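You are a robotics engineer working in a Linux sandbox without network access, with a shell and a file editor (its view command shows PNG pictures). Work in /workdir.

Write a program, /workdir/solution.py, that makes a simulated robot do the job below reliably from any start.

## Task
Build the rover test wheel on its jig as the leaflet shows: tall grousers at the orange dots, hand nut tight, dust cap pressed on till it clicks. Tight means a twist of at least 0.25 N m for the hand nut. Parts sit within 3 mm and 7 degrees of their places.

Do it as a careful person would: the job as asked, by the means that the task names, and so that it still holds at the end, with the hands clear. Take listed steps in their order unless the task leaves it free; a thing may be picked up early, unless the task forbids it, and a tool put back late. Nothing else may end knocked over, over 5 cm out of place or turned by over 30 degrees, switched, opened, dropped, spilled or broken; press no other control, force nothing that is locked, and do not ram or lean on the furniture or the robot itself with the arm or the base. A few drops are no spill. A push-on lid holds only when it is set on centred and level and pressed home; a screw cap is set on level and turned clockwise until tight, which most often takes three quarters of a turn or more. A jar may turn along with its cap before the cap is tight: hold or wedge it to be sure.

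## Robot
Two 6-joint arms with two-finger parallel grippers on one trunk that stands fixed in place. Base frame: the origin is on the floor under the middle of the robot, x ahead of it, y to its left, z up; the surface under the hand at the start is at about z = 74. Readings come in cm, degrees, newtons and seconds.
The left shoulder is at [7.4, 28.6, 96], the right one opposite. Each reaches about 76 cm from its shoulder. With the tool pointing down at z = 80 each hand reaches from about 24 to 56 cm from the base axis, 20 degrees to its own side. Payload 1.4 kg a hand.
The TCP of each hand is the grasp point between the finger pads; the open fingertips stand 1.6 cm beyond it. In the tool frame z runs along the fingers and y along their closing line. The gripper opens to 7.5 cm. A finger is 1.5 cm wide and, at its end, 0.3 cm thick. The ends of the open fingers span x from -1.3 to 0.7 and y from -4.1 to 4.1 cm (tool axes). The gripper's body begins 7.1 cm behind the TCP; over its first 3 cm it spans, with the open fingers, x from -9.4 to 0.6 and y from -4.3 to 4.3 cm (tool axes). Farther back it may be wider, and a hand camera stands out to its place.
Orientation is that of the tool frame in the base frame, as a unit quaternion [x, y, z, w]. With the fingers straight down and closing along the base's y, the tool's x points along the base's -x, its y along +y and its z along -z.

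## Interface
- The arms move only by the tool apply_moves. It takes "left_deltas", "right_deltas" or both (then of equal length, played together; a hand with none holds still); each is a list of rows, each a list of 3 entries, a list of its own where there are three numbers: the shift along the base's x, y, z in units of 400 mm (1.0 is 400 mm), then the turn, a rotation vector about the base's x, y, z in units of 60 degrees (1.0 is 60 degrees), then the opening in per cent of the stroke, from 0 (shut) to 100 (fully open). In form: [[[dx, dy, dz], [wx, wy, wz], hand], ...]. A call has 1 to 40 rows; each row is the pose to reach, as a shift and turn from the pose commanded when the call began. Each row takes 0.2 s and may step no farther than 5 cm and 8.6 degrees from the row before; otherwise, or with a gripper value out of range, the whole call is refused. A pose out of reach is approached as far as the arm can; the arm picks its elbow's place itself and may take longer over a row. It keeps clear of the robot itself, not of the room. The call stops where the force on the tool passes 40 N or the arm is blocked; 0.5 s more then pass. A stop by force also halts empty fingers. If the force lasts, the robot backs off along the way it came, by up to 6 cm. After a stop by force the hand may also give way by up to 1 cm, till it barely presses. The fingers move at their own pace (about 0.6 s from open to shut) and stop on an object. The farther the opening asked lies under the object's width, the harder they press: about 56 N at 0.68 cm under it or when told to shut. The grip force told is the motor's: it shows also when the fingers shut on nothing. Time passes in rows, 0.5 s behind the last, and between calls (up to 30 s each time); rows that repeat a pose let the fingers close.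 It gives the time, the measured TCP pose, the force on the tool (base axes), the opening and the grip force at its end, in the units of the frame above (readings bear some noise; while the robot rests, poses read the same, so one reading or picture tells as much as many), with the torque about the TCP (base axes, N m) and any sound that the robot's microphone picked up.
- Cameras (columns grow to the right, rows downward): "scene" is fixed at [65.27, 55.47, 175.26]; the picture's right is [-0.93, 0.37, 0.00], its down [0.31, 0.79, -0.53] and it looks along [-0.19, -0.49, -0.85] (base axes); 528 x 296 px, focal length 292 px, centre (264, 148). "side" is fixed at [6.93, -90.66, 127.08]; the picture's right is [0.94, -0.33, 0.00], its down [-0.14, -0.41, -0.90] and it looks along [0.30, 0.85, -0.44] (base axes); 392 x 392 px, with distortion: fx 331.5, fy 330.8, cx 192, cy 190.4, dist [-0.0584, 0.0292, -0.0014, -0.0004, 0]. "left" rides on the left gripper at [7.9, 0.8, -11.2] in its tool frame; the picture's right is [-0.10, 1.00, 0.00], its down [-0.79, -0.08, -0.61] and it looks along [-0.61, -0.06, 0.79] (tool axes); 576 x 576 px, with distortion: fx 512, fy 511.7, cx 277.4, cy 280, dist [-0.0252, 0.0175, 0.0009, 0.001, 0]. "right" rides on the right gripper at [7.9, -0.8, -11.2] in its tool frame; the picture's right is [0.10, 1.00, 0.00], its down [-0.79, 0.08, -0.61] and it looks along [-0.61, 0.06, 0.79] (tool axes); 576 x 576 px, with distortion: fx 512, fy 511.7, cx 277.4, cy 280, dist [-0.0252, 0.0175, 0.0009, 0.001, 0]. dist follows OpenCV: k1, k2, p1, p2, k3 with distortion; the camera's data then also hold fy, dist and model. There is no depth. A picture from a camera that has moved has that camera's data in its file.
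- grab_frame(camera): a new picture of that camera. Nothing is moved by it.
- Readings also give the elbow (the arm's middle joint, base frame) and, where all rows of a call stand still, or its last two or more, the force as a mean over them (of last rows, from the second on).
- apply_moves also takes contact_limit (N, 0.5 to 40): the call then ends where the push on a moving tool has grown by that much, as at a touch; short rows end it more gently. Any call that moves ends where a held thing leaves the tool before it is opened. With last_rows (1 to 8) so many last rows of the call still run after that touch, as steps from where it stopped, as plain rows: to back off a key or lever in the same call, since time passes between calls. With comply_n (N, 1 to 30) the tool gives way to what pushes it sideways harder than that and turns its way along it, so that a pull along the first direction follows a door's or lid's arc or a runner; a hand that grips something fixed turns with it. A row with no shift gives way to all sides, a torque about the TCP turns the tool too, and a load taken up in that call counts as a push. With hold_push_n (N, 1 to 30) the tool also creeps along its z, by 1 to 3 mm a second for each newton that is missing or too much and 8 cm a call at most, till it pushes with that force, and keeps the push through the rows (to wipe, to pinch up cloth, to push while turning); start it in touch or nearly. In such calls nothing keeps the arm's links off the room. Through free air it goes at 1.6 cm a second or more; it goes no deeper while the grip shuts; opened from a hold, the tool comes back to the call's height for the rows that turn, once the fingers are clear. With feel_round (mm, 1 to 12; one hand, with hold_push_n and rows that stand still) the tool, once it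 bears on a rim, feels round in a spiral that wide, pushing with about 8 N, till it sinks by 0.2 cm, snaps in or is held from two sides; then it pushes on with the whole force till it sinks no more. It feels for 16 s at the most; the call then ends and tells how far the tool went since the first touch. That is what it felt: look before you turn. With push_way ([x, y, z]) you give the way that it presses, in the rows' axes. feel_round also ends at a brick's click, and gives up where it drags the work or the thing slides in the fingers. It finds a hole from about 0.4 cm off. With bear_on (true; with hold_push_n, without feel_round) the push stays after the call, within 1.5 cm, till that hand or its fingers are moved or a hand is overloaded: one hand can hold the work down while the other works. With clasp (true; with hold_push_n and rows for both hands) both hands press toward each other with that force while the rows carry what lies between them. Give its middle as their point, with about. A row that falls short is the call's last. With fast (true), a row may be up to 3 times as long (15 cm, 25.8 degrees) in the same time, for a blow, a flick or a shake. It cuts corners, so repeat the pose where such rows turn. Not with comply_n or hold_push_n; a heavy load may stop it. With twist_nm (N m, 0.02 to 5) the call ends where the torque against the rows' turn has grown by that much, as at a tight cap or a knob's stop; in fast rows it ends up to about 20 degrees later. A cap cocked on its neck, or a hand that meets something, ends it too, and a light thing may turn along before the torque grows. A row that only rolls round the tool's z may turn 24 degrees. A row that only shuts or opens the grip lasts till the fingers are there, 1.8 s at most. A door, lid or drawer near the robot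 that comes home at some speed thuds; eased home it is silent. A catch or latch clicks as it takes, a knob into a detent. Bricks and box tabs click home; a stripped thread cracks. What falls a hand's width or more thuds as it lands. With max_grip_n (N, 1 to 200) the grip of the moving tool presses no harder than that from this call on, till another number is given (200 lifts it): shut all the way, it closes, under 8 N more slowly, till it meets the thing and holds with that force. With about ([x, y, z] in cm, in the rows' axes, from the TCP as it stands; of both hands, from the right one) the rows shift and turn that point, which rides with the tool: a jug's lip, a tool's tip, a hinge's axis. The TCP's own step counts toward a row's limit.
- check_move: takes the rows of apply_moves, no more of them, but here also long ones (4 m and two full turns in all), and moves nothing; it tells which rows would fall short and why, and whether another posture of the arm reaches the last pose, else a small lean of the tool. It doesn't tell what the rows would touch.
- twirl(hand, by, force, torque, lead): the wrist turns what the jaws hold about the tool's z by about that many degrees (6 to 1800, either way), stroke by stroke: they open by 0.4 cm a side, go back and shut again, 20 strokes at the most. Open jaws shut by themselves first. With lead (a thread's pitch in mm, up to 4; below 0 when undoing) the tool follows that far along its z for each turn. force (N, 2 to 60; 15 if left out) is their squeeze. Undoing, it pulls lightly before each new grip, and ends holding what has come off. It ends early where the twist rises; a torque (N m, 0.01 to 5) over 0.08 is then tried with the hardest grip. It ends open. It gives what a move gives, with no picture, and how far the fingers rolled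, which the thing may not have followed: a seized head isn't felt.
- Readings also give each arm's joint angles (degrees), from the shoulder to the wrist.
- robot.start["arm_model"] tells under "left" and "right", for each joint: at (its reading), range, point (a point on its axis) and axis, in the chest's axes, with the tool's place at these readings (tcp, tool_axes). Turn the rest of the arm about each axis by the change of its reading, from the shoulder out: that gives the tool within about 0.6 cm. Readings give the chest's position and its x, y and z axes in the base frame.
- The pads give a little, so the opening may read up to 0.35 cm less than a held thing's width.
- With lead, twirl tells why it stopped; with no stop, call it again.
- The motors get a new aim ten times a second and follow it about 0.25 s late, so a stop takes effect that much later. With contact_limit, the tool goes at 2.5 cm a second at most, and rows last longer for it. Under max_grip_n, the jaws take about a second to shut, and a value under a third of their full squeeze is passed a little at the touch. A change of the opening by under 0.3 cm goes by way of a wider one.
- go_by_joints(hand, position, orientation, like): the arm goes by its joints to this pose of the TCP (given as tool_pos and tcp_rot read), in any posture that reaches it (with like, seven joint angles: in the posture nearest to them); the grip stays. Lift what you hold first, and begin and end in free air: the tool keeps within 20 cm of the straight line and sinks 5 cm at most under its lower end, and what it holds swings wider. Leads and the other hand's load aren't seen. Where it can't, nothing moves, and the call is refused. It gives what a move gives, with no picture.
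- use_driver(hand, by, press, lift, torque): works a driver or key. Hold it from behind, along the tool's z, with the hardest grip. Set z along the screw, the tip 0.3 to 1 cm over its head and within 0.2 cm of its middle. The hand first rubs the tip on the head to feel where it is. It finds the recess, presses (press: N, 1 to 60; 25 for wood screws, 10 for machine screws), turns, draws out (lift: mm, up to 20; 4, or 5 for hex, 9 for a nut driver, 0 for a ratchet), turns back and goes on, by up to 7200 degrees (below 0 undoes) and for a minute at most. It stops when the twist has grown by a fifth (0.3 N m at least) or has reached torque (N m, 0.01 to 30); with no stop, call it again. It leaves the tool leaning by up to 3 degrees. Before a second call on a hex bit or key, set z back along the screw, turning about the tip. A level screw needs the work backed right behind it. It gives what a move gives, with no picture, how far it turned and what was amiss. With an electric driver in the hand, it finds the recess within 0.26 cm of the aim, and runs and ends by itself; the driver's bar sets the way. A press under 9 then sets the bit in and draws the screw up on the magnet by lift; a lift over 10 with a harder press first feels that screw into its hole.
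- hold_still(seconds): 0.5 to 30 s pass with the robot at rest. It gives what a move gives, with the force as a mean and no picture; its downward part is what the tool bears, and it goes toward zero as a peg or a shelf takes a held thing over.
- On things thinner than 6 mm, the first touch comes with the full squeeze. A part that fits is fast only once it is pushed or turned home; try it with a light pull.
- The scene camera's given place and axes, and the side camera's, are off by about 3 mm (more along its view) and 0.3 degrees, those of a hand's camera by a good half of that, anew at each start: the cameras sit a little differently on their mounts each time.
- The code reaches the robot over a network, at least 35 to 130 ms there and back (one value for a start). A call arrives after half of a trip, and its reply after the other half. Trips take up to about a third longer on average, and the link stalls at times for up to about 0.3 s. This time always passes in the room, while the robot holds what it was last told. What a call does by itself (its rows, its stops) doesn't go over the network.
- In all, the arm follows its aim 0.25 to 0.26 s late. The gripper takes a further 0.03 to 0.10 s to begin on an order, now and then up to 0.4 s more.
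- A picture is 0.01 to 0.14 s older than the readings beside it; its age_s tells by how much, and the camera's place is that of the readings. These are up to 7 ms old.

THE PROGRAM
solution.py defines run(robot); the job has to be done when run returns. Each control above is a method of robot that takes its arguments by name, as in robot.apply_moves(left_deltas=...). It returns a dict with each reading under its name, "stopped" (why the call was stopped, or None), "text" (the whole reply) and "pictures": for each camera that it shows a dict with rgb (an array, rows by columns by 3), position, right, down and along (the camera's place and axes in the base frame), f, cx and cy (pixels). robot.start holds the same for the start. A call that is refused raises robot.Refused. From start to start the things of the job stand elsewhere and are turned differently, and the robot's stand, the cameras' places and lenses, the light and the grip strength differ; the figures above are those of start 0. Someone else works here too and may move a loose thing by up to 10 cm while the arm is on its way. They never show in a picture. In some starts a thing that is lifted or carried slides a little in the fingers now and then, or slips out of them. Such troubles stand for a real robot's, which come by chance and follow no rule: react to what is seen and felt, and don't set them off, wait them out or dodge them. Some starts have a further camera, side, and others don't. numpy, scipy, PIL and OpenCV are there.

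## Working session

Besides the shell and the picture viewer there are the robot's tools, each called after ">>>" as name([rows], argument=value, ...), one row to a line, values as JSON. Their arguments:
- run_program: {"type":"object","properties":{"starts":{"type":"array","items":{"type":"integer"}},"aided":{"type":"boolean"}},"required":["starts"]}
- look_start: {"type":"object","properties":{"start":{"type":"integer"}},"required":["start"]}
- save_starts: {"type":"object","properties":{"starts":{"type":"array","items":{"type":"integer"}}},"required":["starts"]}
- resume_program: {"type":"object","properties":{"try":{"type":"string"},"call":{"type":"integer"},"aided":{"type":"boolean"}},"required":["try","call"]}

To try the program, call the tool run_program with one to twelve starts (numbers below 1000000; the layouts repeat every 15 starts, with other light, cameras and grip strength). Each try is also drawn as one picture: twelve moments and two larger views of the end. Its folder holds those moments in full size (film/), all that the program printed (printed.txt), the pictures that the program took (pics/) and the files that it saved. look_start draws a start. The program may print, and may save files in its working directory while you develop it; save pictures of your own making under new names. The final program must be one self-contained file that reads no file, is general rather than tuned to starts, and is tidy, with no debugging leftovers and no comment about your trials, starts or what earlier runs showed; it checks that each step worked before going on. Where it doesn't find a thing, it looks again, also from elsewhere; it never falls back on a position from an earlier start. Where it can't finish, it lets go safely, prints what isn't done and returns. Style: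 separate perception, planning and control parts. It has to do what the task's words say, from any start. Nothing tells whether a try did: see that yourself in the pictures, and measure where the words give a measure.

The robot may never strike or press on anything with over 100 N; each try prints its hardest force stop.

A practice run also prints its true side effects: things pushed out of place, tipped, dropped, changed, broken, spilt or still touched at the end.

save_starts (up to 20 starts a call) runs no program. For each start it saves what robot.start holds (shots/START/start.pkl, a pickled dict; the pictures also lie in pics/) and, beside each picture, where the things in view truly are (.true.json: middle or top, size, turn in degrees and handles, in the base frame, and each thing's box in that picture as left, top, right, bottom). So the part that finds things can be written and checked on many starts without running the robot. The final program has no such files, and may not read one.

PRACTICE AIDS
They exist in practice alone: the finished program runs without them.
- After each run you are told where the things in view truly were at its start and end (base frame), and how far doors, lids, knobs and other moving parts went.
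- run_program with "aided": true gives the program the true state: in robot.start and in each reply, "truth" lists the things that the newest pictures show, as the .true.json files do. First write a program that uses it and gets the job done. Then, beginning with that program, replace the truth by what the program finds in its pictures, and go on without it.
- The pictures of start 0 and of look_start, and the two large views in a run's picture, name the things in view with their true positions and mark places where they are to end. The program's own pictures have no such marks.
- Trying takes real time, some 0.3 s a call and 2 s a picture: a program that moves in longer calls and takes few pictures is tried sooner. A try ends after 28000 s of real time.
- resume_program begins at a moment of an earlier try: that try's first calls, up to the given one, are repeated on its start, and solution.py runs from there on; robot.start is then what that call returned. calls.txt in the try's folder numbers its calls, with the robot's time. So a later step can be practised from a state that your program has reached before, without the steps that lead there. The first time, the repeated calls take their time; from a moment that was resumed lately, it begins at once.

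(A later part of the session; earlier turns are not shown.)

```bash
cd /workdir && cat src/e_bench.py
```

```text
# ======================================================================================
# Perception: where the hands truly are
# ======================================================================================

class Calibration:
    """A Kalman filter over the errors of both arms' readings and over the jig's place.

    An arm's error is made of joint offsets, the joints' sag under weight, the way the hand is
    mounted, and a drift that holds only near the posture in which it was seen.
    """

    OFFSET, SAG, MOUNT, DRIFT = (np.arange(6) + 6 * k for k in range(4))
    FIRST = {"left": 0, "right": 24}
    JIG = np.arange(48, 51)
    DRIFT_SIGMA, DRIFT_RANGE = np.array([0.16, 0.1, 0.12, 0.2, 0.2, 0.2]), 25.0
    SIGMA = np.r_[np.full(6, 1.6), 0.01, 0.1, 0.1, 0.4, 0.4, 0.4, [0.15] * 3, [0.5] * 3, DRIFT_SIGMA]

    def __init__(self, readings, jig_pose):
        self.chains = {side: Kinematics(side, readings) for side in SIDES}
        self.seen_at = {side: np.zeros(6) for side in SIDES}
        self.covariance = np.diag(np.r_[self.SIGMA, self.SIGMA, 1.0, 1.0, 8.0] ** 2)
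        self.state = np.zeros(51)
        for first in self.FIRST.values():
            self.state[first + self.SAG] = 0, 0.05, 0.05, 0.5, 0.5, 0.5
        self.state[self.JIG] = *jig_pose[:2, 3], yaw_of(jig_pose)

    @property
    def jig_pose(self):
        x, y, yaw = self.state[self.JIG]
        return shift(x, y, MAT_Z) @ turn(Z, yaw)

    def memory(self, side, joints):
        return np.exp(-norm(joints - self.seen_at[side], axis=-1, keepdims=True) / self.DRIFT_RANGE)

    def joint_errors(self, side, joints, load):
        state = self.state[self.FIRST[side]:]
        return (state[self.OFFSET] + state[self.SAG] * self.chains[side].gravity(joints, load)
                + state[self.DRIFT] * self.memory(side, joints))

    def mount(self, side):
        return nudge(self.state[self.FIRST[side] + self.MOUNT])

    def tool(self, side, joints, load):
        """The true tool pose at these joint readings."""
        return self.chains[side].forward(joints + self.joint_errors(side, joints, load)) @ self.mount(side)

    def joints(self, side, tool, load):
        """The joint readings at which the tool is truly at this pose."""
        true = self.chains[side].inverse(tool @ inv(self.mount(side)))
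        return true - self.joint_errors(side, true - self.joint_errors(side, true, load), load)

    def move_on(self, side, joints):
        """Lets the drift fade on the way to a new posture."""
        drift, keep = self.FIRST[side] + self.DRIFT, 0.95 * self.memory(side, joints)[0]
        self.state[drift] *= keep
        self.covariance[drift] *= keep
        self.covariance[:, drift] *= keep
        self.covariance[drift, drift] += (1 - keep ** 2) * self.DRIFT_SIGMA ** 2
        self.seen_at[side] = joints

    def sensitivity(self, view, pose, on_jig):
        """How a part at this pose seems to move in the view with each entry of the state."""
        chain = self.chains[view.side]
        jacobian = chain.jacobian(view.joints)
        tool = np.hstack([jacobian, jacobian * chain.gravity(view.joints, view.load), np.eye(6), jacobian])
        rows = np.zeros((6, len(self.state)))
        rows[:, self.FIRST[view.side] + np.arange(24)] = -adjoint(inv(pose) @ view.tool) @ tool
        if on_jig:
            rows[:, self.JIG] = adjoint(inv(pose) @ shift(*self.jig_pose[:3, 3]))[:, [0, 1, 5]]
        return rows

    def spread(self, view, pose, on_jig=False):
        rows = self.sensitivity(view, pose, on_jig)
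        return rows @ self.covariance @ rows.T

    def place(self, view):
        """Gives a hand camera's view its true pose."""
        view.set_tool(self.tool(view.side, view.joints, view.load))

    def learn(self, view, fit, expected, slack, on_jig):
        """Takes in the fit of a part that lies at the expected pose, give or take the slack."""
        relative, seat = inv(view.pose) @ fit.pose, inv(self.jig_pose) @ expected
        rows = self.sensitivity(view, expected, on_jig)
        noise = inv(fit.information + np.eye(6) * 1e-4) + np.diag([0.02] * 3 + [0.04] * 3) ** 2 + slack
        surprise = offset(inv(expected) @ fit.pose)
        note("    surprise", surprise @ inv(rows @ self.covariance @ rows.T + noise) @ surprise)
        if surprise @ inv(rows @ self.covariance @ rows.T + noise) @ surprise > 60:
            # The filter has been too sure of this arm.
            entries = self.FIRST[view.side] + np.arange(24)
            self.covariance[entries, entries] += 0.1 * self.SIGMA ** 2
        gain = self.covariance @ rows.T @ inv(rows @ self.covariance @ rows.T + noise)
        before = self.state.copy()
        for _ in range(3):
            expected = self.jig_pose @ seat if on_jig else expected
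            surprise = offset(inv(expected) @ view.pose @ relative) + rows @ (self.state - before)
            self.state = before + gain @ surprise
            self.place(view)
        self.covariance -= gain @ rows @ self.covariance
        fit.pose = view.pose @ relative


class HandView(View):
    """A picture from a hand's camera, with the fingers in it."""

    def __init__(self, picture, side, joints, camera, opening, load):
        super().__init__(picture)
        self.side, self.joints, self.camera, self.opening, self.load = side, joints, camera, opening, load
        self.last_row = int(0.74 * self.size[1])
        self.set_tool(self.pose @ inv(camera))

    def set_tool(self, tool):
        self.tool, self.pose = tool, tool @ self.camera
        self.hand = [Thing(shape, tool @ shift(y=sign * self.opening / 2)) for sign, shape in FINGERS.items()]


def camera_on_hand(view):
    """The camera's true pose in the tool frame, from the open fingertips in its picture; or None."""
    view.hand = []
    fit = Fit(view, FINGERTIPS, view.tool, spread_of([0.2] * 3 + [0.1] * 3), radii=(12, 8, 5, 3, 2, 2))
    view.set_tool(view.tool)
    return inv(fit.pose) @ view.pose if fit.support > 0.65 else None


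# ======================================================================================
# Perception: the bench
# ======================================================================================

def fixture(name, solid, seat=None):
    return Thing(Shape(name, [solid]), np.eye(4), seat)


class Bench:
    """All that is known to stand before the robot. The mat and its fittings go with the jig."""

    MAT_X, MAT_Y = (-21.5, 12.5), (-46.0, 46.0)

    def __init__(self, jig_pose):
        self.jig = Thing(JIG, jig_pose, seat=np.eye(4))
        self.mounted, self.loose = [], []
        x, y = jig_pose[:2, 3]
        self.chart = Chart((x - 32, x + 17), (y - 58, y + 58))
        self.floors = [fixture("mat", box(self.MAT_X, self.MAT_Y, (-6, 0)), shift()),
                       fixture("table", box((10, 130), (-90, 90), (60, TABLE_Z)))]
        self.holders = Thing(HOLDERS, jig_pose, seat=np.eye(4))
        self.post = fixture("washer's post", prism([(1.1, 0), (1.1, WASHER_POST), (0.4, WASHER_POST + 0.7)]),
                            shift(7.5, -18.5))
        self.fittings = [self.holders, self.post]
        backdrop = Convex([(x, y, z) for x, z in ((13.2, -5), (13.2, 8), (30, 27), (70, 27), (70, -5)) for y in (-80, 80)])
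        self.furniture = [fixture("leaflet and tray", backdrop, shift()),
                          fixture("robot's platform", box((-10, 16.2), (-43.3, 43.3), (79.8, 86.2))),
                          fixture("robot's mast", box((-9, -1), (-4, 4), (86, 180)))]
        self.set_jig(jig_pose)

    def set_jig(self, pose):
        for thing in self.wheel + self.floors + self.fittings + self.furniture:
            if thing.seat is not None:
                thing.pose = pose @ thing.seat

    @property
    def wheel(self):
        return [self.jig, *self.mounted]

    @property
    def things(self):
        return self.wheel + self.loose

    def obstacles(self):
        return self.things + self.fittings + self.furniture

    def find(self, shape, among=None):
        return [thing for thing in (self.loose if among is None else among) if thing.shape is shape]

    def forget(self, thing):
        self.loose = [other for other in self.loose if other is not thing]

    def seat_pose(self, seat):
        """Where a seat is; a grouser's goes with the drum, which has some play."""
        if seat.shape not in GROUSERS:
            return self.jig.pose @ seat.pose
        drum = self.find(DRUM, self.mounted)[0]
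        mouth = drum.pose @ inv(drum.seat) @ shift(z=GROUSER_HALF) @ seat.pose
        return shift(*mouth[:3, 3]) @ turn(Z, yaw_of(mouth)) @ shift(z=-GROUSER_HALF)

    def off_mat(self, points):
        """How far points lie beyond the mat's edge; below zero for those over the mat."""
        local = (np.asarray(points)[..., :2] - self.jig.pose[:2, 3]) @ self.jig.pose[:2, :2]
        low, high = np.transpose([self.MAT_X, self.MAT_Y])
        return np.maximum(low - local, local - high).max(-1)

    def floors_near(self, point):
        beyond = self.off_mat(point)
        return [z for z, possible in ((MAT_Z, beyond < 3), (TABLE_Z, beyond > -3)) if possible]

    def can_rest(self, thing, floor):
        if floor == MAT_Z:
            return self.off_mat(thing.middle) < 0.7
        return self.off_mat(transform(thing.pose, thing.shape.corners)).min() > -0.7 and self.off_mat(thing.middle) < 6

    def zone_points(self, spacing, z):
        """Points over the mat and over the strip of table before it and beside it."""
        step = round(spacing / self.chart.step)
        points = self.chart.points[::step, ::step].reshape(-1, 2)
        points = points[(self.off_mat(points) < 5) & (points[:, X] < self.jig.pose[X, 3] + self.MAT_X[1])]
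        return np.c_[points, np.full(len(points), z)]

    def zone(self, view):
        """The pixels in which loose parts are looked for."""
        mask = np.zeros(view.image.shape[:2], np.uint8)
        for z in (TABLE_Z, MAT_Z + 3):
            pixels = view.project(self.zone_points(0.25, z))
            mask[tuple(pixels[view.contains(pixels)].astype(int).T[::-1])] = 1
        return cv2.dilate(mask, np.ones((15, 15), np.uint8)) > 0


class Eyes:
    """Keeps the calibration and the bench up to date from pictures."""

    COLOURED = {"orange": (TALL,), "blue": (SHORT,), "yellow": (SPACER, CAP), "red": (NUT,)}
    # How far a part on the jig may lie from its seat: across, up, tilt and yaw.
    PLAY = {JIG: (0.01, 0.01, 0.01, 0.01), DRUM: (0.05, 0.08, 0.4, 2.0), COVER: (0.05, 0.08, 0.4, 2.0)}

    def __init__(self, calibration, bench):
        self.calibration, self.bench = calibration, bench

    def reseat(self):
        self.bench.set_jig(self.calibration.jig_pose)

    def radii(self, view, shape, pose, spread):
        """Search radii, in pixels, that fall from what the spread allows to the finest."""
        sigma = math.sqrt(np.trace(spread[:3, :3]) + np.trace(spread[3:, 3:]) * (shape.radius * RAD) ** 2)
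        first = np.clip(1.5 * sigma * view.focal[0] / distance(pose, view.pose), 5, 20)
        return (*np.geomspace(first, 2, 3 + int(first / 5)), 2)

    def fit(self, view, shape, guess, slack, others=(), on_jig=False):
        spread = slack + self.calibration.spread(view, guess, on_jig)
        return Fit(view, shape, guess, spread, others, self.radii(view, shape, guess, spread))

    def sight_jig(self, view):
        """Finds the bare jig, however far off the readings are, and learns from it."""
        jig, slack = self.bench.jig, spread_of([0.01] * 6)
        x, y = jig.pose[:2, 3]
        spread = self.calibration.spread(view, jig.pose, True)
        guesses = [jig.pose]
        if np.trace(spread[:3, :3]) > 0.5 ** 2:
            places = guess_flat(view, JIG, Chart((x - 16, x + 16), (y - 16, y + 16)), MAT_Z, count=1)
            yaws = np.arange(0, 72, 12) if spread[5, 5] > 5 ** 2 else [yaw_of(jig.pose)]
            guesses += [pose @ turn(Z, wrap(yaw, 72)) for _, pose in places for yaw in yaws]
        fits = [Fit(view, JIG, guess, spread, radii=(14, 10, 7, 5, 3, 2, 2)) for guess in guesses]
        best = persist(view, max(fits, key=lambda fit: fit.count), spread, (), 0.9)
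        note("  jig", best.support, best.seen)
        if best.support < 0.82 or best.seen < 0.35:
            return False
        if spread[5, 5] > 5 ** 2:
            best.pose = JIG.turned_like(best.pose, jig.pose)
            self.calibration.state[Calibration.JIG[2]] = yaw_of(best.pose)
        self.calibration.learn(view, best, self.calibration.jig_pose, slack, True)
        self.reseat()
        return True

    def sight_holders(self, view, held=()):
        """Learns from the holders, if the view shows enough of them."""
        self.reseat()
        pose, slack = self.bench.jig.pose, spread_of([0.04] * 6)
        spread = slack + self.calibration.spread(view, pose, True)
        fit = Fit(view, HOLDERS, pose, spread, self.bench.things + list(held), (16, 11, 7, 5, 3, 2, 2))
        if fit.support > 0.7 and fit.count > 70:
            self.calibration.learn(view, fit, pose, slack, True)
            self.reseat()
        note("  holders", fit.support, fit.count, offset(inv(pose) @ fit.pose))

    def sight_wheel(self, view, held=()):
        """Fits the topmost large part on the jig and learns from it. Gives the part, or None."""
        self.reseat()
        thing = [thing for thing in self.bench.wheel if thing.shape in self.PLAY][-1]
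        slack = level_spread(thing.shape, thing.pose, *self.PLAY[thing.shape])
        others = [other for other in self.bench.things if other is not thing] + list(held)
        fit = self.fit(view, thing.shape, thing.pose, slack, others, True)
        least = 20 if fit.support > 0.7 else 60
        fit = persist(view, fit, slack + 9 * self.calibration.spread(view, thing.pose, True), others, 0.7)
        note("  wheel", fit.support, fit.count, least)
        if fit.support < 0.7 or fit.count < least:
            return None
        self.calibration.learn(view, fit, thing.pose, slack, True)
        self.reseat()
        thing.pose = fit.pose
        return thing

    def spot_flat(self, view, shape, chart=None):
        """The best fit of a loose drum, cover or washer in the view, or None."""
        others = [thing for thing in self.bench.things if thing.shape is not shape or thing.seat is not None]
        guesses = [pose for _, pose in guess_flat(view, shape, chart or self.bench.chart, MAT_Z, others)]
        if shape is WASHER:
            post = self.bench.post.pose
            raised = [pose for _, pose in guess_flat(view, shape, chart or self.bench.chart, MAT_Z + WASHER_POST, others)]
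            guesses = ([pose for pose in guesses if distance(pose, post) > 2.8]
                       + [pose for pose in raised if distance(pose, post) < 2.5])
        guesses += [thing.pose for thing in self.bench.find(shape)]
        fits = [self.fit(view, shape, pose, level_spread(shape, pose, 0.4, 0.05, 0.1, 4.0), others)
                for pose in guesses if self.bench.off_mat(pose[:3, 3]) < 2]
        fit = max(fits, key=lambda fit: fit.count * fit.support, default=None)
        if fit and fit.support > 0.25:
            slack = level_spread(shape, fit.guess, 1.0, 0.05, 0.1, 8.0)
            fits.append(persist(view, fit, slack + self.calibration.spread(view, fit.guess), others, 0.7))
        fits = [fit for fit in fits if fit.seen > 0.3 and fit.support > (0.7 if shape is WASHER else 0.45)]
        return max(fits, key=lambda fit: fit.support * math.sqrt(fit.seen), default=None)

    def learn_level(self, view, fit):
        """Learns from a part that lies flat on the mat, if it is large and shows well."""
        if fit.shape is WASHER or fit.support < 0.7:
            return
        expected = shift(*fit.pose[:2, 3], MAT_Z) @ turn(Z, yaw_of(fit.pose))
        self.calibration.learn(view, fit, expected, level_spread(fit.shape, expected, 5, 0.03, 0.05, 20), False)

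    def field(self, view, colour, held=()):
        others = [thing for thing in self.bench.loose if thing.shape.colour not in (colour, None)]
        others.append(self.bench.holders)
        return colour_field(view, colour, self.bench.wheel + self.bench.find(DRUM) + list(held), others)

    def explain(self, view, shapes, field, blob, others):
        """The part that explains a coloured blob best, with a quality from 0 to 1; or None."""
        rows, columns = np.nonzero(blob)
        point = view.point_at(np.array([columns.mean(), rows.mean()]), MAT_Z + 1.5)
        # From close by, a part's size in the picture may tell its height better than the arm's readings do.
        close = blob.sum() > 2500
        doubt = 5 if close else 1
        sigma = math.sqrt(doubt * self.calibration.spread(view, shift(*point))[Z, Z])
        lifts = sigma * np.array([0, -1, 1, -2, 2] if close and sigma > 0.2 else [0])
        blockers = [thing for thing in self.bench.things if thing.seat is not None or thing.shape not in shapes]
        options = []
        for floor in self.bench.floors_near(point):
            for guess in guess_coloured(view, shapes, field, blob, floor + lifts, 12 if close else 5):
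                slack = level_spread(guess.shape, guess.pose, 0.3, 0.05, 0.3, 10.0)
                spread = slack + doubt * self.calibration.spread(view, guess.pose)
                fit = Fit(view, guess.shape, guess.pose, spread, [*others, *blockers, self.bench.holders],
                          (8, 6, 4, 2.5, 2) if close else (6, 4, 2.5, 2))
                thing = Thing(guess.shape, fit.pose)
                hits, misses = agreement(view, field, thing)
                if fit.support > 0.55 and hits > 0.5 and misses < 0.3 * hits and self.bench.can_rest(thing, floor):
                    # An outline may fit either way round; what was seen before tips the balance.
                    trust = 1 + 0.4 * any(map(thing.resembles, self.bench.loose))
                    options.append((trust * fit.count * fit.support / (1 + fit.error), fit.support * fit.seen, thing))
        return max(options, key=lambda option: option[0])[1:] if options else None

    def spot_coloured(self, view, colour, field, held=()):
        """The loose parts of a colour that the view shows, each with the quality of its fit."""
        field, found = field.copy(), []
        count, labels = cv2.connectedComponents(np.uint8(field > 0))
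        for label in np.unique(labels[self.bench.zone(view) & (labels > 0)]):
            blob, others = labels == label, list(held)
            while 120 < blob.sum() < 40000:
                best = self.explain(view, self.COLOURED[colour], field, blob, others)
                if best is None:
                    break
                found.append(best)
                others.append(best[1])
                covered = view.covered(others[-1:], 2)
                field[covered] = 0
                rest = cv2.morphologyEx(np.uint8(blob & ~covered), cv2.MORPH_OPEN, np.ones((5, 5), np.uint8)) > 0
                blob = rest if rest.sum() < 0.9 * blob.sum() else rest & False
        return found

    def take_stock(self, views, wanted):
        """Finds the wanted loose parts, given as a count for each shape, in views of the whole bench."""
        bench = self.bench
        bench.loose = []
        for shape in (DRUM, COVER, WASHER):
            fits = [(self.spot_flat(view, shape), view) for view in views if wanted[shape]]
            fits = [(fit, view) for fit, view in fits if fit]
            if fits:
                fit, view = max(fits, key=lambda pair: pair[0].support * math.sqrt(pair[0].seen))
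                bench.loose.append(Thing(shape, fit.pose))
        for colour, shapes in self.COLOURED.items():
            if not any(wanted[shape] for shape in shapes):
                continue
            fields = [self.field(view, colour) for view in views]
            options = []
            for view, field in zip(views, fields):
                for quality, thing in self.spot_coloured(view, colour, field):
                    votes = np.sum([agreement(v, f, thing) for v, f in zip(views, fields)], axis=0)
                    options.append((quality + (votes[0] - 2 * votes[1]) / (votes.sum() + 0.5), thing))
            for score, thing in sorted(options, key=lambda option: -option[0]):
                alone = all(norm(thing.middle - other.middle) > 2.2 for other in bench.loose if other.shape.colour)
                if score > 0.6 and alone and len(bench.find(thing.shape)) < wanted[thing.shape]:
                    bench.loose.append(thing)

    def refresh(self, view, colour):
        """Brings the loose parts of a colour up to date with a view. Gives those that it shows."""
        bench, shown = self.bench, []
        field = self.field(view, colour)
        found = [thing for quality, thing in self.spot_coloured(view, colour, field) if quality > 0.5]
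        for thing in [thing for thing in bench.loose if thing.shape.colour == colour]:
            twins = [new for new in found if new.shape is thing.shape and norm(new.middle - thing.middle) < 2]
            hits, misses = agreement(view, field, thing)
            if twins:
                thing.pose = thing.shape.turned_like(twins[0].pose, thing.pose)
                found.remove(twins[0])
                shown.append(thing)
            elif misses > 0.25 and misses > 4 * hits:
                bench.forget(thing)
        bench.loose += found
        return shown + found

    def sight_kind(self, view, shape, near=None):
        """Brings the loose parts of a shape up to date. Gives those that the view shows."""
        if shape.colour:
            return self.refresh(view, shape.colour)
        chart = None if near is None else Chart(near[X] + np.array([-24, 24]), near[Y] + np.array([-24, 24]))
        fit = self.spot_flat(view, shape, chart)
        if fit is None:
            return []
        self.learn_level(view, fit)
        if not self.bench.find(shape):
            self.bench.loose.append(Thing(shape, fit.pose))
        thing = self.bench.find(shape)[0]
        thing.pose = shape.turned_like(fit.pose, thing.pose)
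        return [thing]

    def sight_held(self, view, held):
        """Measures where a part, given in the tool frame, sits in the fingers. Tells whether it could."""
        pinch = shift(*PAD)
        slack = spread_of((0.25, 0.1, 0.25, 1.0, 3.0, 2.0), inv(held.pose) @ pinch)

        def attempt(slide):
            guess = view.tool @ pinch @ slide @ inv(pinch) @ held.pose
            return Fit(view, held.shape, guess, slack, self.bench.wheel, (12, 8, 5, 3, 2, 2))

        best = attempt(np.eye(4))
        if best.support < 0.8:
            down = -view.tool[2, :3]
            slides = [shift(*(down * drop)) @ turn(Y, swing) for drop in (0, 0.6) for swing in (-20, -10, 0, 10, 20)]
            slid = max(map(attempt, slides), key=lambda fit: fit.count * fit.support)
            best = slid if slid.support > best.support + 0.15 else best
        note("  held", round(best.support, 2), best.count, offset(inv(view.tool @ held.pose) @ best.pose))
        if best.support < 0.45 or best.count < 20:
            return None
        held.pose = inv(view.tool) @ best.pose
        return best

    def sight_seated(self, view, thing, highest):
        """How far over its seat a part on the jig stands, up to the highest; None if it does not show."""
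        shape, others = thing.shape, [other for other in self.bench.things if other is not thing]
        slack = level_spread(shape, thing.pose, 0.07, 0.3, 1.0, 2.0)
        fits = [self.fit(view, shape, shift(z=lift) @ thing.pose, slack, others, True)
                for lift in np.arange(0, highest + 0.3, 0.5)]
        fits = [fit for fit in fits if norm((fit.pose - thing.pose)[:2, 3]) < 0.4]
        best = max(fits, key=lambda fit: fit.count * fit.support ** 2, default=None)
        note("  seated", shape.name, best and (round(best.support, 2), best.count, offset(inv(thing.pose) @ best.pose)))
        if best is None or best.support < 0.55 or best.count < 15:
            return None
        return (best.pose - thing.pose)[Z, 3]
```

```bash
cd /workdir && cat src/g_control.py src/b_robot.py
```

```text
# ======================================================================================
# Control
# ======================================================================================

class Stopped(Trouble):
    """The robot ended a move early."""


class Link:
    """The connection to the robot, with its latest readings and all that it has heard."""

    def __init__(self, robot):
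        self.robot, self.readings, self.sounds = robot, dict(robot.start), []

    def call(self, name, **arguments):
        try:
            reply = getattr(self.robot, name)(**arguments)
        except self.robot.Refused as refusal:
            raise Trouble(f"the robot refused: {refusal}") from refusal
        self.readings.update(reply)
        self.sounds += re.findall(r"\w+", str(reply.get("heard") or ""))
        return reply

    @property
    def clicked(self):
        """Whether something has clicked home and not popped off again."""
        sounds = [sound for sound in self.sounds if sound in ("click", "snap", "pop")]
        return bool(sounds) and sounds[-1] != "pop"

    def picture(self, camera):
        return self.call("grab_frame", camera=camera)["pictures"][camera]


class Arm:
    """Moves one arm to true poses, in spite of its reading errors, its friction and its softness.

    Each joint is a spring between its command and its place. The command leads the joint by the
    friction, on the side toward which it moves, and by the sag under the load. A move ends with a
    run-up in which every joint turns the same way as in the descent that may follow.
    """

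    COMPLIANCE = np.array([0.72, 0.72, 0.72, 5.7, 5.7, 5.7])
    FRICTION = np.array([0.15, 0.38, 0.25, 0.25, 0.3, 0.17])
    RUN_UP, RUN_UP_HEIGHT = np.array([0.55, 0.3, 0.0, 0.0, 0.5, 0.5]), 0.6
    EASING = (0.0, 0.0, 0.2, 0.45, 0.68, 0.86, 0.96, 1.0)
    ROW_LENGTH, ROW_TURN, MOST_ROWS = 4.2, 7.5, 40

    def __init__(self, link, side, calibration):
        self.link, self.side, self.calibration = link, side, calibration
        self.chain = calibration.chains[side]
        self.command, self.aim, self.ways = self.joints, self.joints, np.zeros(6)
        self.asked_opening, self.held, self.bearing, self.pressing = STROKE, None, False, 0.0
        picture = link.robot.start["pictures"][side]
        self.camera = inv(self.pose_as_read) @ View(picture).pose
        self.first_view = HandView(picture, side, self.joints, self.camera, STROKE, self.load)

    def reading(self, name):
        return self.link.readings[f"{self.side}_{name}"]

    @property
    def pose_as_read(self):
        return pose_from(Rotation.from_quat(self.reading("tcp_rot")).as_matrix(), self.reading("tool_pos"))

    @property
    def joints(self):
        return self.chain.inverse(self.pose_as_read)

    @property
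    def opening(self):
        return float(self.reading("grip_width"))

    @property
    def load(self):
        """Where, in the tool frame, the hand bears a weight, and that weight less what it presses down with."""
        if not self.held:
            return PAD, -self.pressing
        return self.held.middle, 9.81 * self.held.shape.weight * self.bearing - self.pressing

    @property
    def tool(self):
        return self.tool_at(self.joints)

    def tool_at(self, joints):
        return self.calibration.tool(self.side, joints, self.load)

    def joints_for(self, tool):
        return self.calibration.joints(self.side, tool, self.load)

    def reachable(self, tools):
        joints = self.joints_for(np.asarray(tools))
        if self.chain.slack(joints).min() < 0.5:
            raise Trouble(f"a pose is out of the {self.side} arm's reach")
        return joints

    def look(self):
        """A picture from the hand's camera, placed as well as is known."""
        view = HandView(self.link.picture(self.side), self.side, self.joints, self.camera, self.opening, self.load)
        self.calibration.move_on(self.side, view.joints)
        self.calibration.place(view)
        return view

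    # ----- rows

    def efforts(self, path, lengths, turn_limit):
        """How many rows each step of a path of joints takes."""
        poses = self.chain.forward(path)
        steps = inv(poses[:-1]) @ poses[1:]
        turns = Rotation.from_matrix(steps[:, :3, :3]).magnitude() / RAD
        return np.maximum(norm(steps[:, :3, 3], axis=1) / lengths, turns / turn_limit)

    def timed(self, path, lengths):
        """Rows along a path of joints, no longer than the lengths given for its points."""
        lengths = np.broadcast_to(np.minimum(lengths, self.ROW_LENGTH), len(path))[1:]
        efforts = np.maximum(self.efforts(path, lengths, np.minimum(self.ROW_TURN, 3 * lengths)),
                             np.abs(np.diff(path, axis=0)).max(1) / 10)
        total = np.append(0, np.cumsum(efforts + 1e-9))
        marks = np.linspace(0, total[-1], 1 + math.ceil(total[-1]))[1:]
        return list(np.transpose([np.interp(marks, total, column) for column in path.T]))

    def straight(self, start, end, step):
        """Rows along a straight line of the tool, the last step shorter."""
        way = max(distance(start, end), norm(offset(inv(start) @ end)[3:]) / 6)
        count = max(1, math.ceil(way / step))
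        shares = [(k + 1) / count for k in range(count - 1)] + ([1 - 0.3 / count] if way > 0.8 else []) + [1.0]
        return list(self.reachable([blend(start, end, share) for share in shares]))

    def lead(self, joints):
        point, weight = self.load
        return self.ways * self.FRICTION + self.COMPLIANCE * self.chain.torques(joints, point, (0, 0, weight))

    def send(self, commands, opening=None, **options):
        """Sends joint commands as rows. Gives why the robot stopped, or None."""
        path = np.vstack([self.command, commands])
        counts = np.ceil(self.efforts(path, 4.8, 8.3) + 1e-9).astype(int)
        commands = np.vstack([np.linspace(a, b, count + 1)[1:] for a, b, count in zip(path, path[1:], counts)])
        self.asked_opening = self.asked_opening if opening is None else float(np.clip(opening, 0, STROKE))
        for first in range(0, len(commands), self.MOST_ROWS):
            some = commands[first:first + self.MOST_ROWS]
            start, poses = self.chain.forward(self.command), self.chain.forward(some)
            turns = Rotation.from_matrix(poses[:, :3, :3] @ start[:3, :3].T).as_rotvec(degrees=True)
            rows = [[((pose - start)[:3, 3] / 40).tolist(), (spin / 60).tolist(), 100 * self.asked_opening / STROKE]
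                    for pose, spin in zip(poses, turns)]
            reply = self.link.call("apply_moves", **{f"{self.side}_deltas": rows}, **options)
            self.command = some[-1]
            stopped = reply["stopped"] or ("out of reach" if "out of reach" in reply["text"] else None)
            if stopped:
                self.command, self.aim, self.pressing = self.joints, self.joints, 0.0
                self.held = None if "left the tool" in stopped else self.held
                return stopped
        return None

    def follow(self, rows, opening=None, trust=1.0, **options):
        """Takes the joints through the rows. In free air, what is missed at the end is trusted to last."""
        commands = []
        for row in rows:
            self.ways = np.where(np.abs(row - self.aim) > 0.03, np.sign(row - self.aim), self.ways)
            self.aim = row
            commands.append(row + self.lead(row))
        stopped = self.send(commands, opening, **options)
        if stopped:
            raise Stopped(f"the {self.side} arm was stopped: {stopped}")
        self.command = self.command + trust * (self.joints - self.aim)

    # ----- moves

    def go(self, goal, path=None, lengths=2.0, opening=None, onward=(), trust=1.0):
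        """Goes along the path, if one is given, to the goal joints, and on through the onward ones."""
        down = self.chain.inverse(shift(z=-0.2) @ self.chain.forward(goal)) - goal
        start = goal - down * self.RUN_UP_HEIGHT / 0.2 - np.where(down < -0.002, -1, 1) * self.RUN_UP
        path = np.linspace(self.joints, goal, 5) if path is None else path
        rows = self.timed(path + (start - goal) * np.linspace(0, 1, len(path))[:, None] ** 3, lengths)
        rows += [start + share * (goal - start) for share in self.EASING[2 * bool(len(onward)):]]
        self.follow(rows + list(onward), opening, trust)

    def slide(self, tool, step, trust=0.0, **options):
        """Moves the aim straight to a tool pose, whatever the tool meets."""
        self.follow(self.straight(self.tool_at(self.aim), tool, step), trust=trust, **options)

    def lift(self, height, opening=None):
        """Goes straight up, as far as the arm reaches."""
        tool = self.tool
        joints = self.joints_for(np.array([shift(z=z) @ tool for z in np.linspace(0, height, 8)]))
        joints = joints[np.cumprod(self.chain.slack(joints) > 1) > 0]
        if len(joints) > 1:
            self.follow(self.timed(joints, np.linspace(0.6, 3.0, len(joints))), opening, trust=0.5)

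    def set_opening(self, opening, **options):
        self.send([self.command], opening, **options)

    def press(self, force):
        """Presses straight down with a force, or stops pressing. Tells whether it got that far."""
        commands = []
        for self.pressing in np.linspace(self.pressing, force, 2 + int(abs(force - self.pressing) / 2))[1:]:
            commands.append(self.aim + self.lead(self.aim))
        return not self.send(commands)

    def twist(self, point):
        """The torque (N m) with which the hand turns clockwise about an upright line through the point."""
        lever = (self.tool[:3, 3] - point) / 100
        return self.reading("ft_torque")[Z] + np.cross(lever, self.reading("ft_force"))[Z]

    def set_bearing(self, bearing):
        """Takes the held part's weight over, or hands it over, with the tool where it is."""
        self.bearing = bearing
        self.follow([self.joints] * 2, trust=0.0)


# ======================================================================================
# Models: the robot
# ======================================================================================

SIDES = {"left": 1, "right": -1}
STROKE = 7.5
DOWN = turn(Y, 180)


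class Kinematics:
    """An arm's chain. Its joints: swing, shoulder, elbow, wrist pitch, wrist yaw and roll."""

    AXES = (Z, Y, Y, Y, Z, X)
    LINKS = (shift(), shift(x=2.0), shift(z=26.4), shift(24.5, 0, 6.0), shift(x=7.4), shift())
    TOOL = shift(16.6, 0, -4.4) @ turn(Y, 90)
    LOW = np.array([-148, -88, -88, -88, -88, -118.0])
    HIGH = np.array([148, 118, 85, 88, 88, 118.0])
    STRETCHED = -90 + math.degrees(math.atan2(6.0, 24.5))

    def __init__(self, side, readings):
        chest = Rotation.from_matrix(np.transpose(readings["chest axes"])).as_matrix()
        self.base = pose_from(chest, readings["chest position"]) @ shift(6, 30 * SIDES[side], 0)

    def frames(self, joints):
        """The frames of the six joints and of the tool."""
        pose, frames = self.base, []
        for k, (link, axis) in enumerate(zip(self.LINKS, self.AXES)):
            pose = pose @ link @ turn(axis, joints[..., k])
            frames.append(pose)
        return frames + [pose @ self.TOOL]

    def forward(self, joints):
        return self.frames(joints)[-1]

    def inverse(self, tool):
        """The joints for tool poses, with the elbow up; NaN where the arm is too short."""
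        wrist = inv(self.base) @ tool @ inv(self.TOOL)
        swing = np.arctan2(wrist[..., 1, 3], wrist[..., 0, 3]) / RAD
        wrist = turn(Z, -swing) @ wrist
        pitch = np.arctan2(-wrist[..., 2, 0], wrist[..., 0, 0]) / RAD
        yaw = np.arcsin(np.clip(wrist[..., 1, 0], -1, 1)) / RAD
        roll = np.arctan2(-wrist[..., 1, 2], wrist[..., 1, 1]) / RAD
        ahead = wrist[..., 0, 3] - self.LINKS[1][0, 3] - self.LINKS[4][0, 3] * np.cos(pitch * RAD)
        above = wrist[..., 2, 3] + self.LINKS[4][0, 3] * np.sin(pitch * RAD)
        upper, fore = norm(self.LINKS[2][:3, 3]), norm(self.LINKS[3][:3, 3])
        cos = (ahead ** 2 + above ** 2 - upper ** 2 - fore ** 2) / (2 * upper * fore)
        bend = np.arccos(np.where(np.abs(cos) <= 1, cos, np.nan))
        shoulder = (np.arctan2(ahead, above) - np.arctan2(fore * np.sin(bend), upper + fore * cos)) / RAD
        elbow = bend / RAD + self.STRETCHED
        return np.stack([swing, shoulder, elbow, wrap(pitch - shoulder - elbow), yaw, roll], -1)

    def slack(self, joints):
        """How far the joints are from their limits and from a stretched arm."""
        low = np.maximum(self.LOW, [-180, -180, self.STRETCHED + 12, -180, -180, -180])
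        return np.nan_to_num(np.minimum(joints - low, self.HIGH - joints).min(-1), nan=-90.0)

    def jacobian(self, joints):
        """The tool's nudge, in its own frame, for a degree of each joint."""
        *frames, tool = self.frames(joints)
        return np.transpose([adjoint(inv(tool) @ f)[:, 3 + axis] for f, axis in zip(frames, self.AXES)])

    def torques(self, joints, point, force):
        """The torque (N m) on each joint of a force (N) that acts at a point of the tool frame."""
        *frames, tool = self.frames(joints)
        return moments(frames, tool @ shift(*point), force)

    def gravity(self, joints, load):
        """The torque on each joint of the arm's weight and of a load, given as its place and weight."""
        *frames, tool = self.frames(joints)
        weights = ((frames[2], 14.7, 1), (frames[3], 6.9, 2), (frames[4], 4.4, 3),
                   (tool @ shift(-4.0, 0, -11), 9.8, 5), (tool @ shift(*load[0]), load[1], 5))
        return sum(moments(frames, place, (0, 0, -weight)) * (np.arange(6) <= last) for place, weight, last in weights)


def moments(frames, place, force):
    return np.stack([(np.cross((place - frame)[..., :3, 3], force) * frame[..., :3, axis]).sum(-1)
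                     for frame, axis in zip(frames, Kinematics.AXES)], -1) / 100


# A finger, level by level from its tip: tool z, tool x of its slanted edge, thickness.
FINGER = ((1.6, -0.55, 0.25), (0.0, -1.9, 0.45), (-1.3, -3.0, 0.65), (-3.6, -5.1, 1.55),
          (-5.3, -9.2, 2.2), (-7.0, -9.4, 2.2))
FINGER_FRONT = 0.65
PAD = np.array([-0.15, 0.0, 0.85])


def finger_solids(sign):
    """The finger on one side, with its pad in the plane y = 0."""
    rings = [[(x, sign * y, z) for x in (back, FINGER_FRONT) for y in (0, thickness)]
             for z, back, thickness in FINGER]
    return [Convex(a + b) for a, b in zip(rings, rings[1:])]


def balls(a, b, radius):
    """A row of spheres (x, y, z, radius) from a to b."""
    count = 1 + math.ceil(norm(np.subtract(b, a)) / max(1.3 * radius, 0.5))
    return np.c_[np.linspace(a, b, count), np.full(count, radius)]


def finger_balls():
    levels = np.array(FINGER)[::-1]
    rows = []
    for z in (1.45, 0.9, 0.3, -0.4, -1.3, -2.3, -3.4, -4.7, -6.1):
        back, thickness = (np.interp(z, levels[:, 0], levels[:, k]) for k in (1, 2))
        radius = thickness / 2
        rows.append(balls((back + radius, radius, z), (FINGER_FRONT - radius, radius, z), radius))
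    return np.vstack(rows)


FINGER_SOLIDS = {sign: finger_solids(sign) for sign in (1, -1)}
FINGER_BALLS = finger_balls()
BODY_BALLS = np.vstack([balls((x, -3, -8.4), (x, 3, -8.4), 1.5) for x in (-8, -5.6, -3.2, -0.8)]
                       + [balls((-4.4, 0, -11), (-4.4, 0, -19), 3.1), balls((0, 0, -12.4), (7, 0, -12), 1.0),
                          balls((8.7, -0.8, -11.8), (8.7, 0.8, -11.8), 1.8)])
LINK_BALLS = {1: balls((0, 0, 0), (0, 0, 26.4), 4.2), 2: balls((0, 0, 6), (24.5, 0, 6), 3.6),
              3: np.vstack([balls((7.4, 0, 4), (7.4, 0, 7.5), 3.3), balls((0, 0, 0), (2, 0, 4), 3.4)])}


HAND_BALLS = np.vstack([FINGER_BALLS, FINGER_BALLS * (1, -1, 1, 1), BODY_BALLS])
HAND_SLIDES = np.repeat([0.5, -0.5, 0.0], [len(FINGER_BALLS), len(FINGER_BALLS), len(BODY_BALLS)])
```

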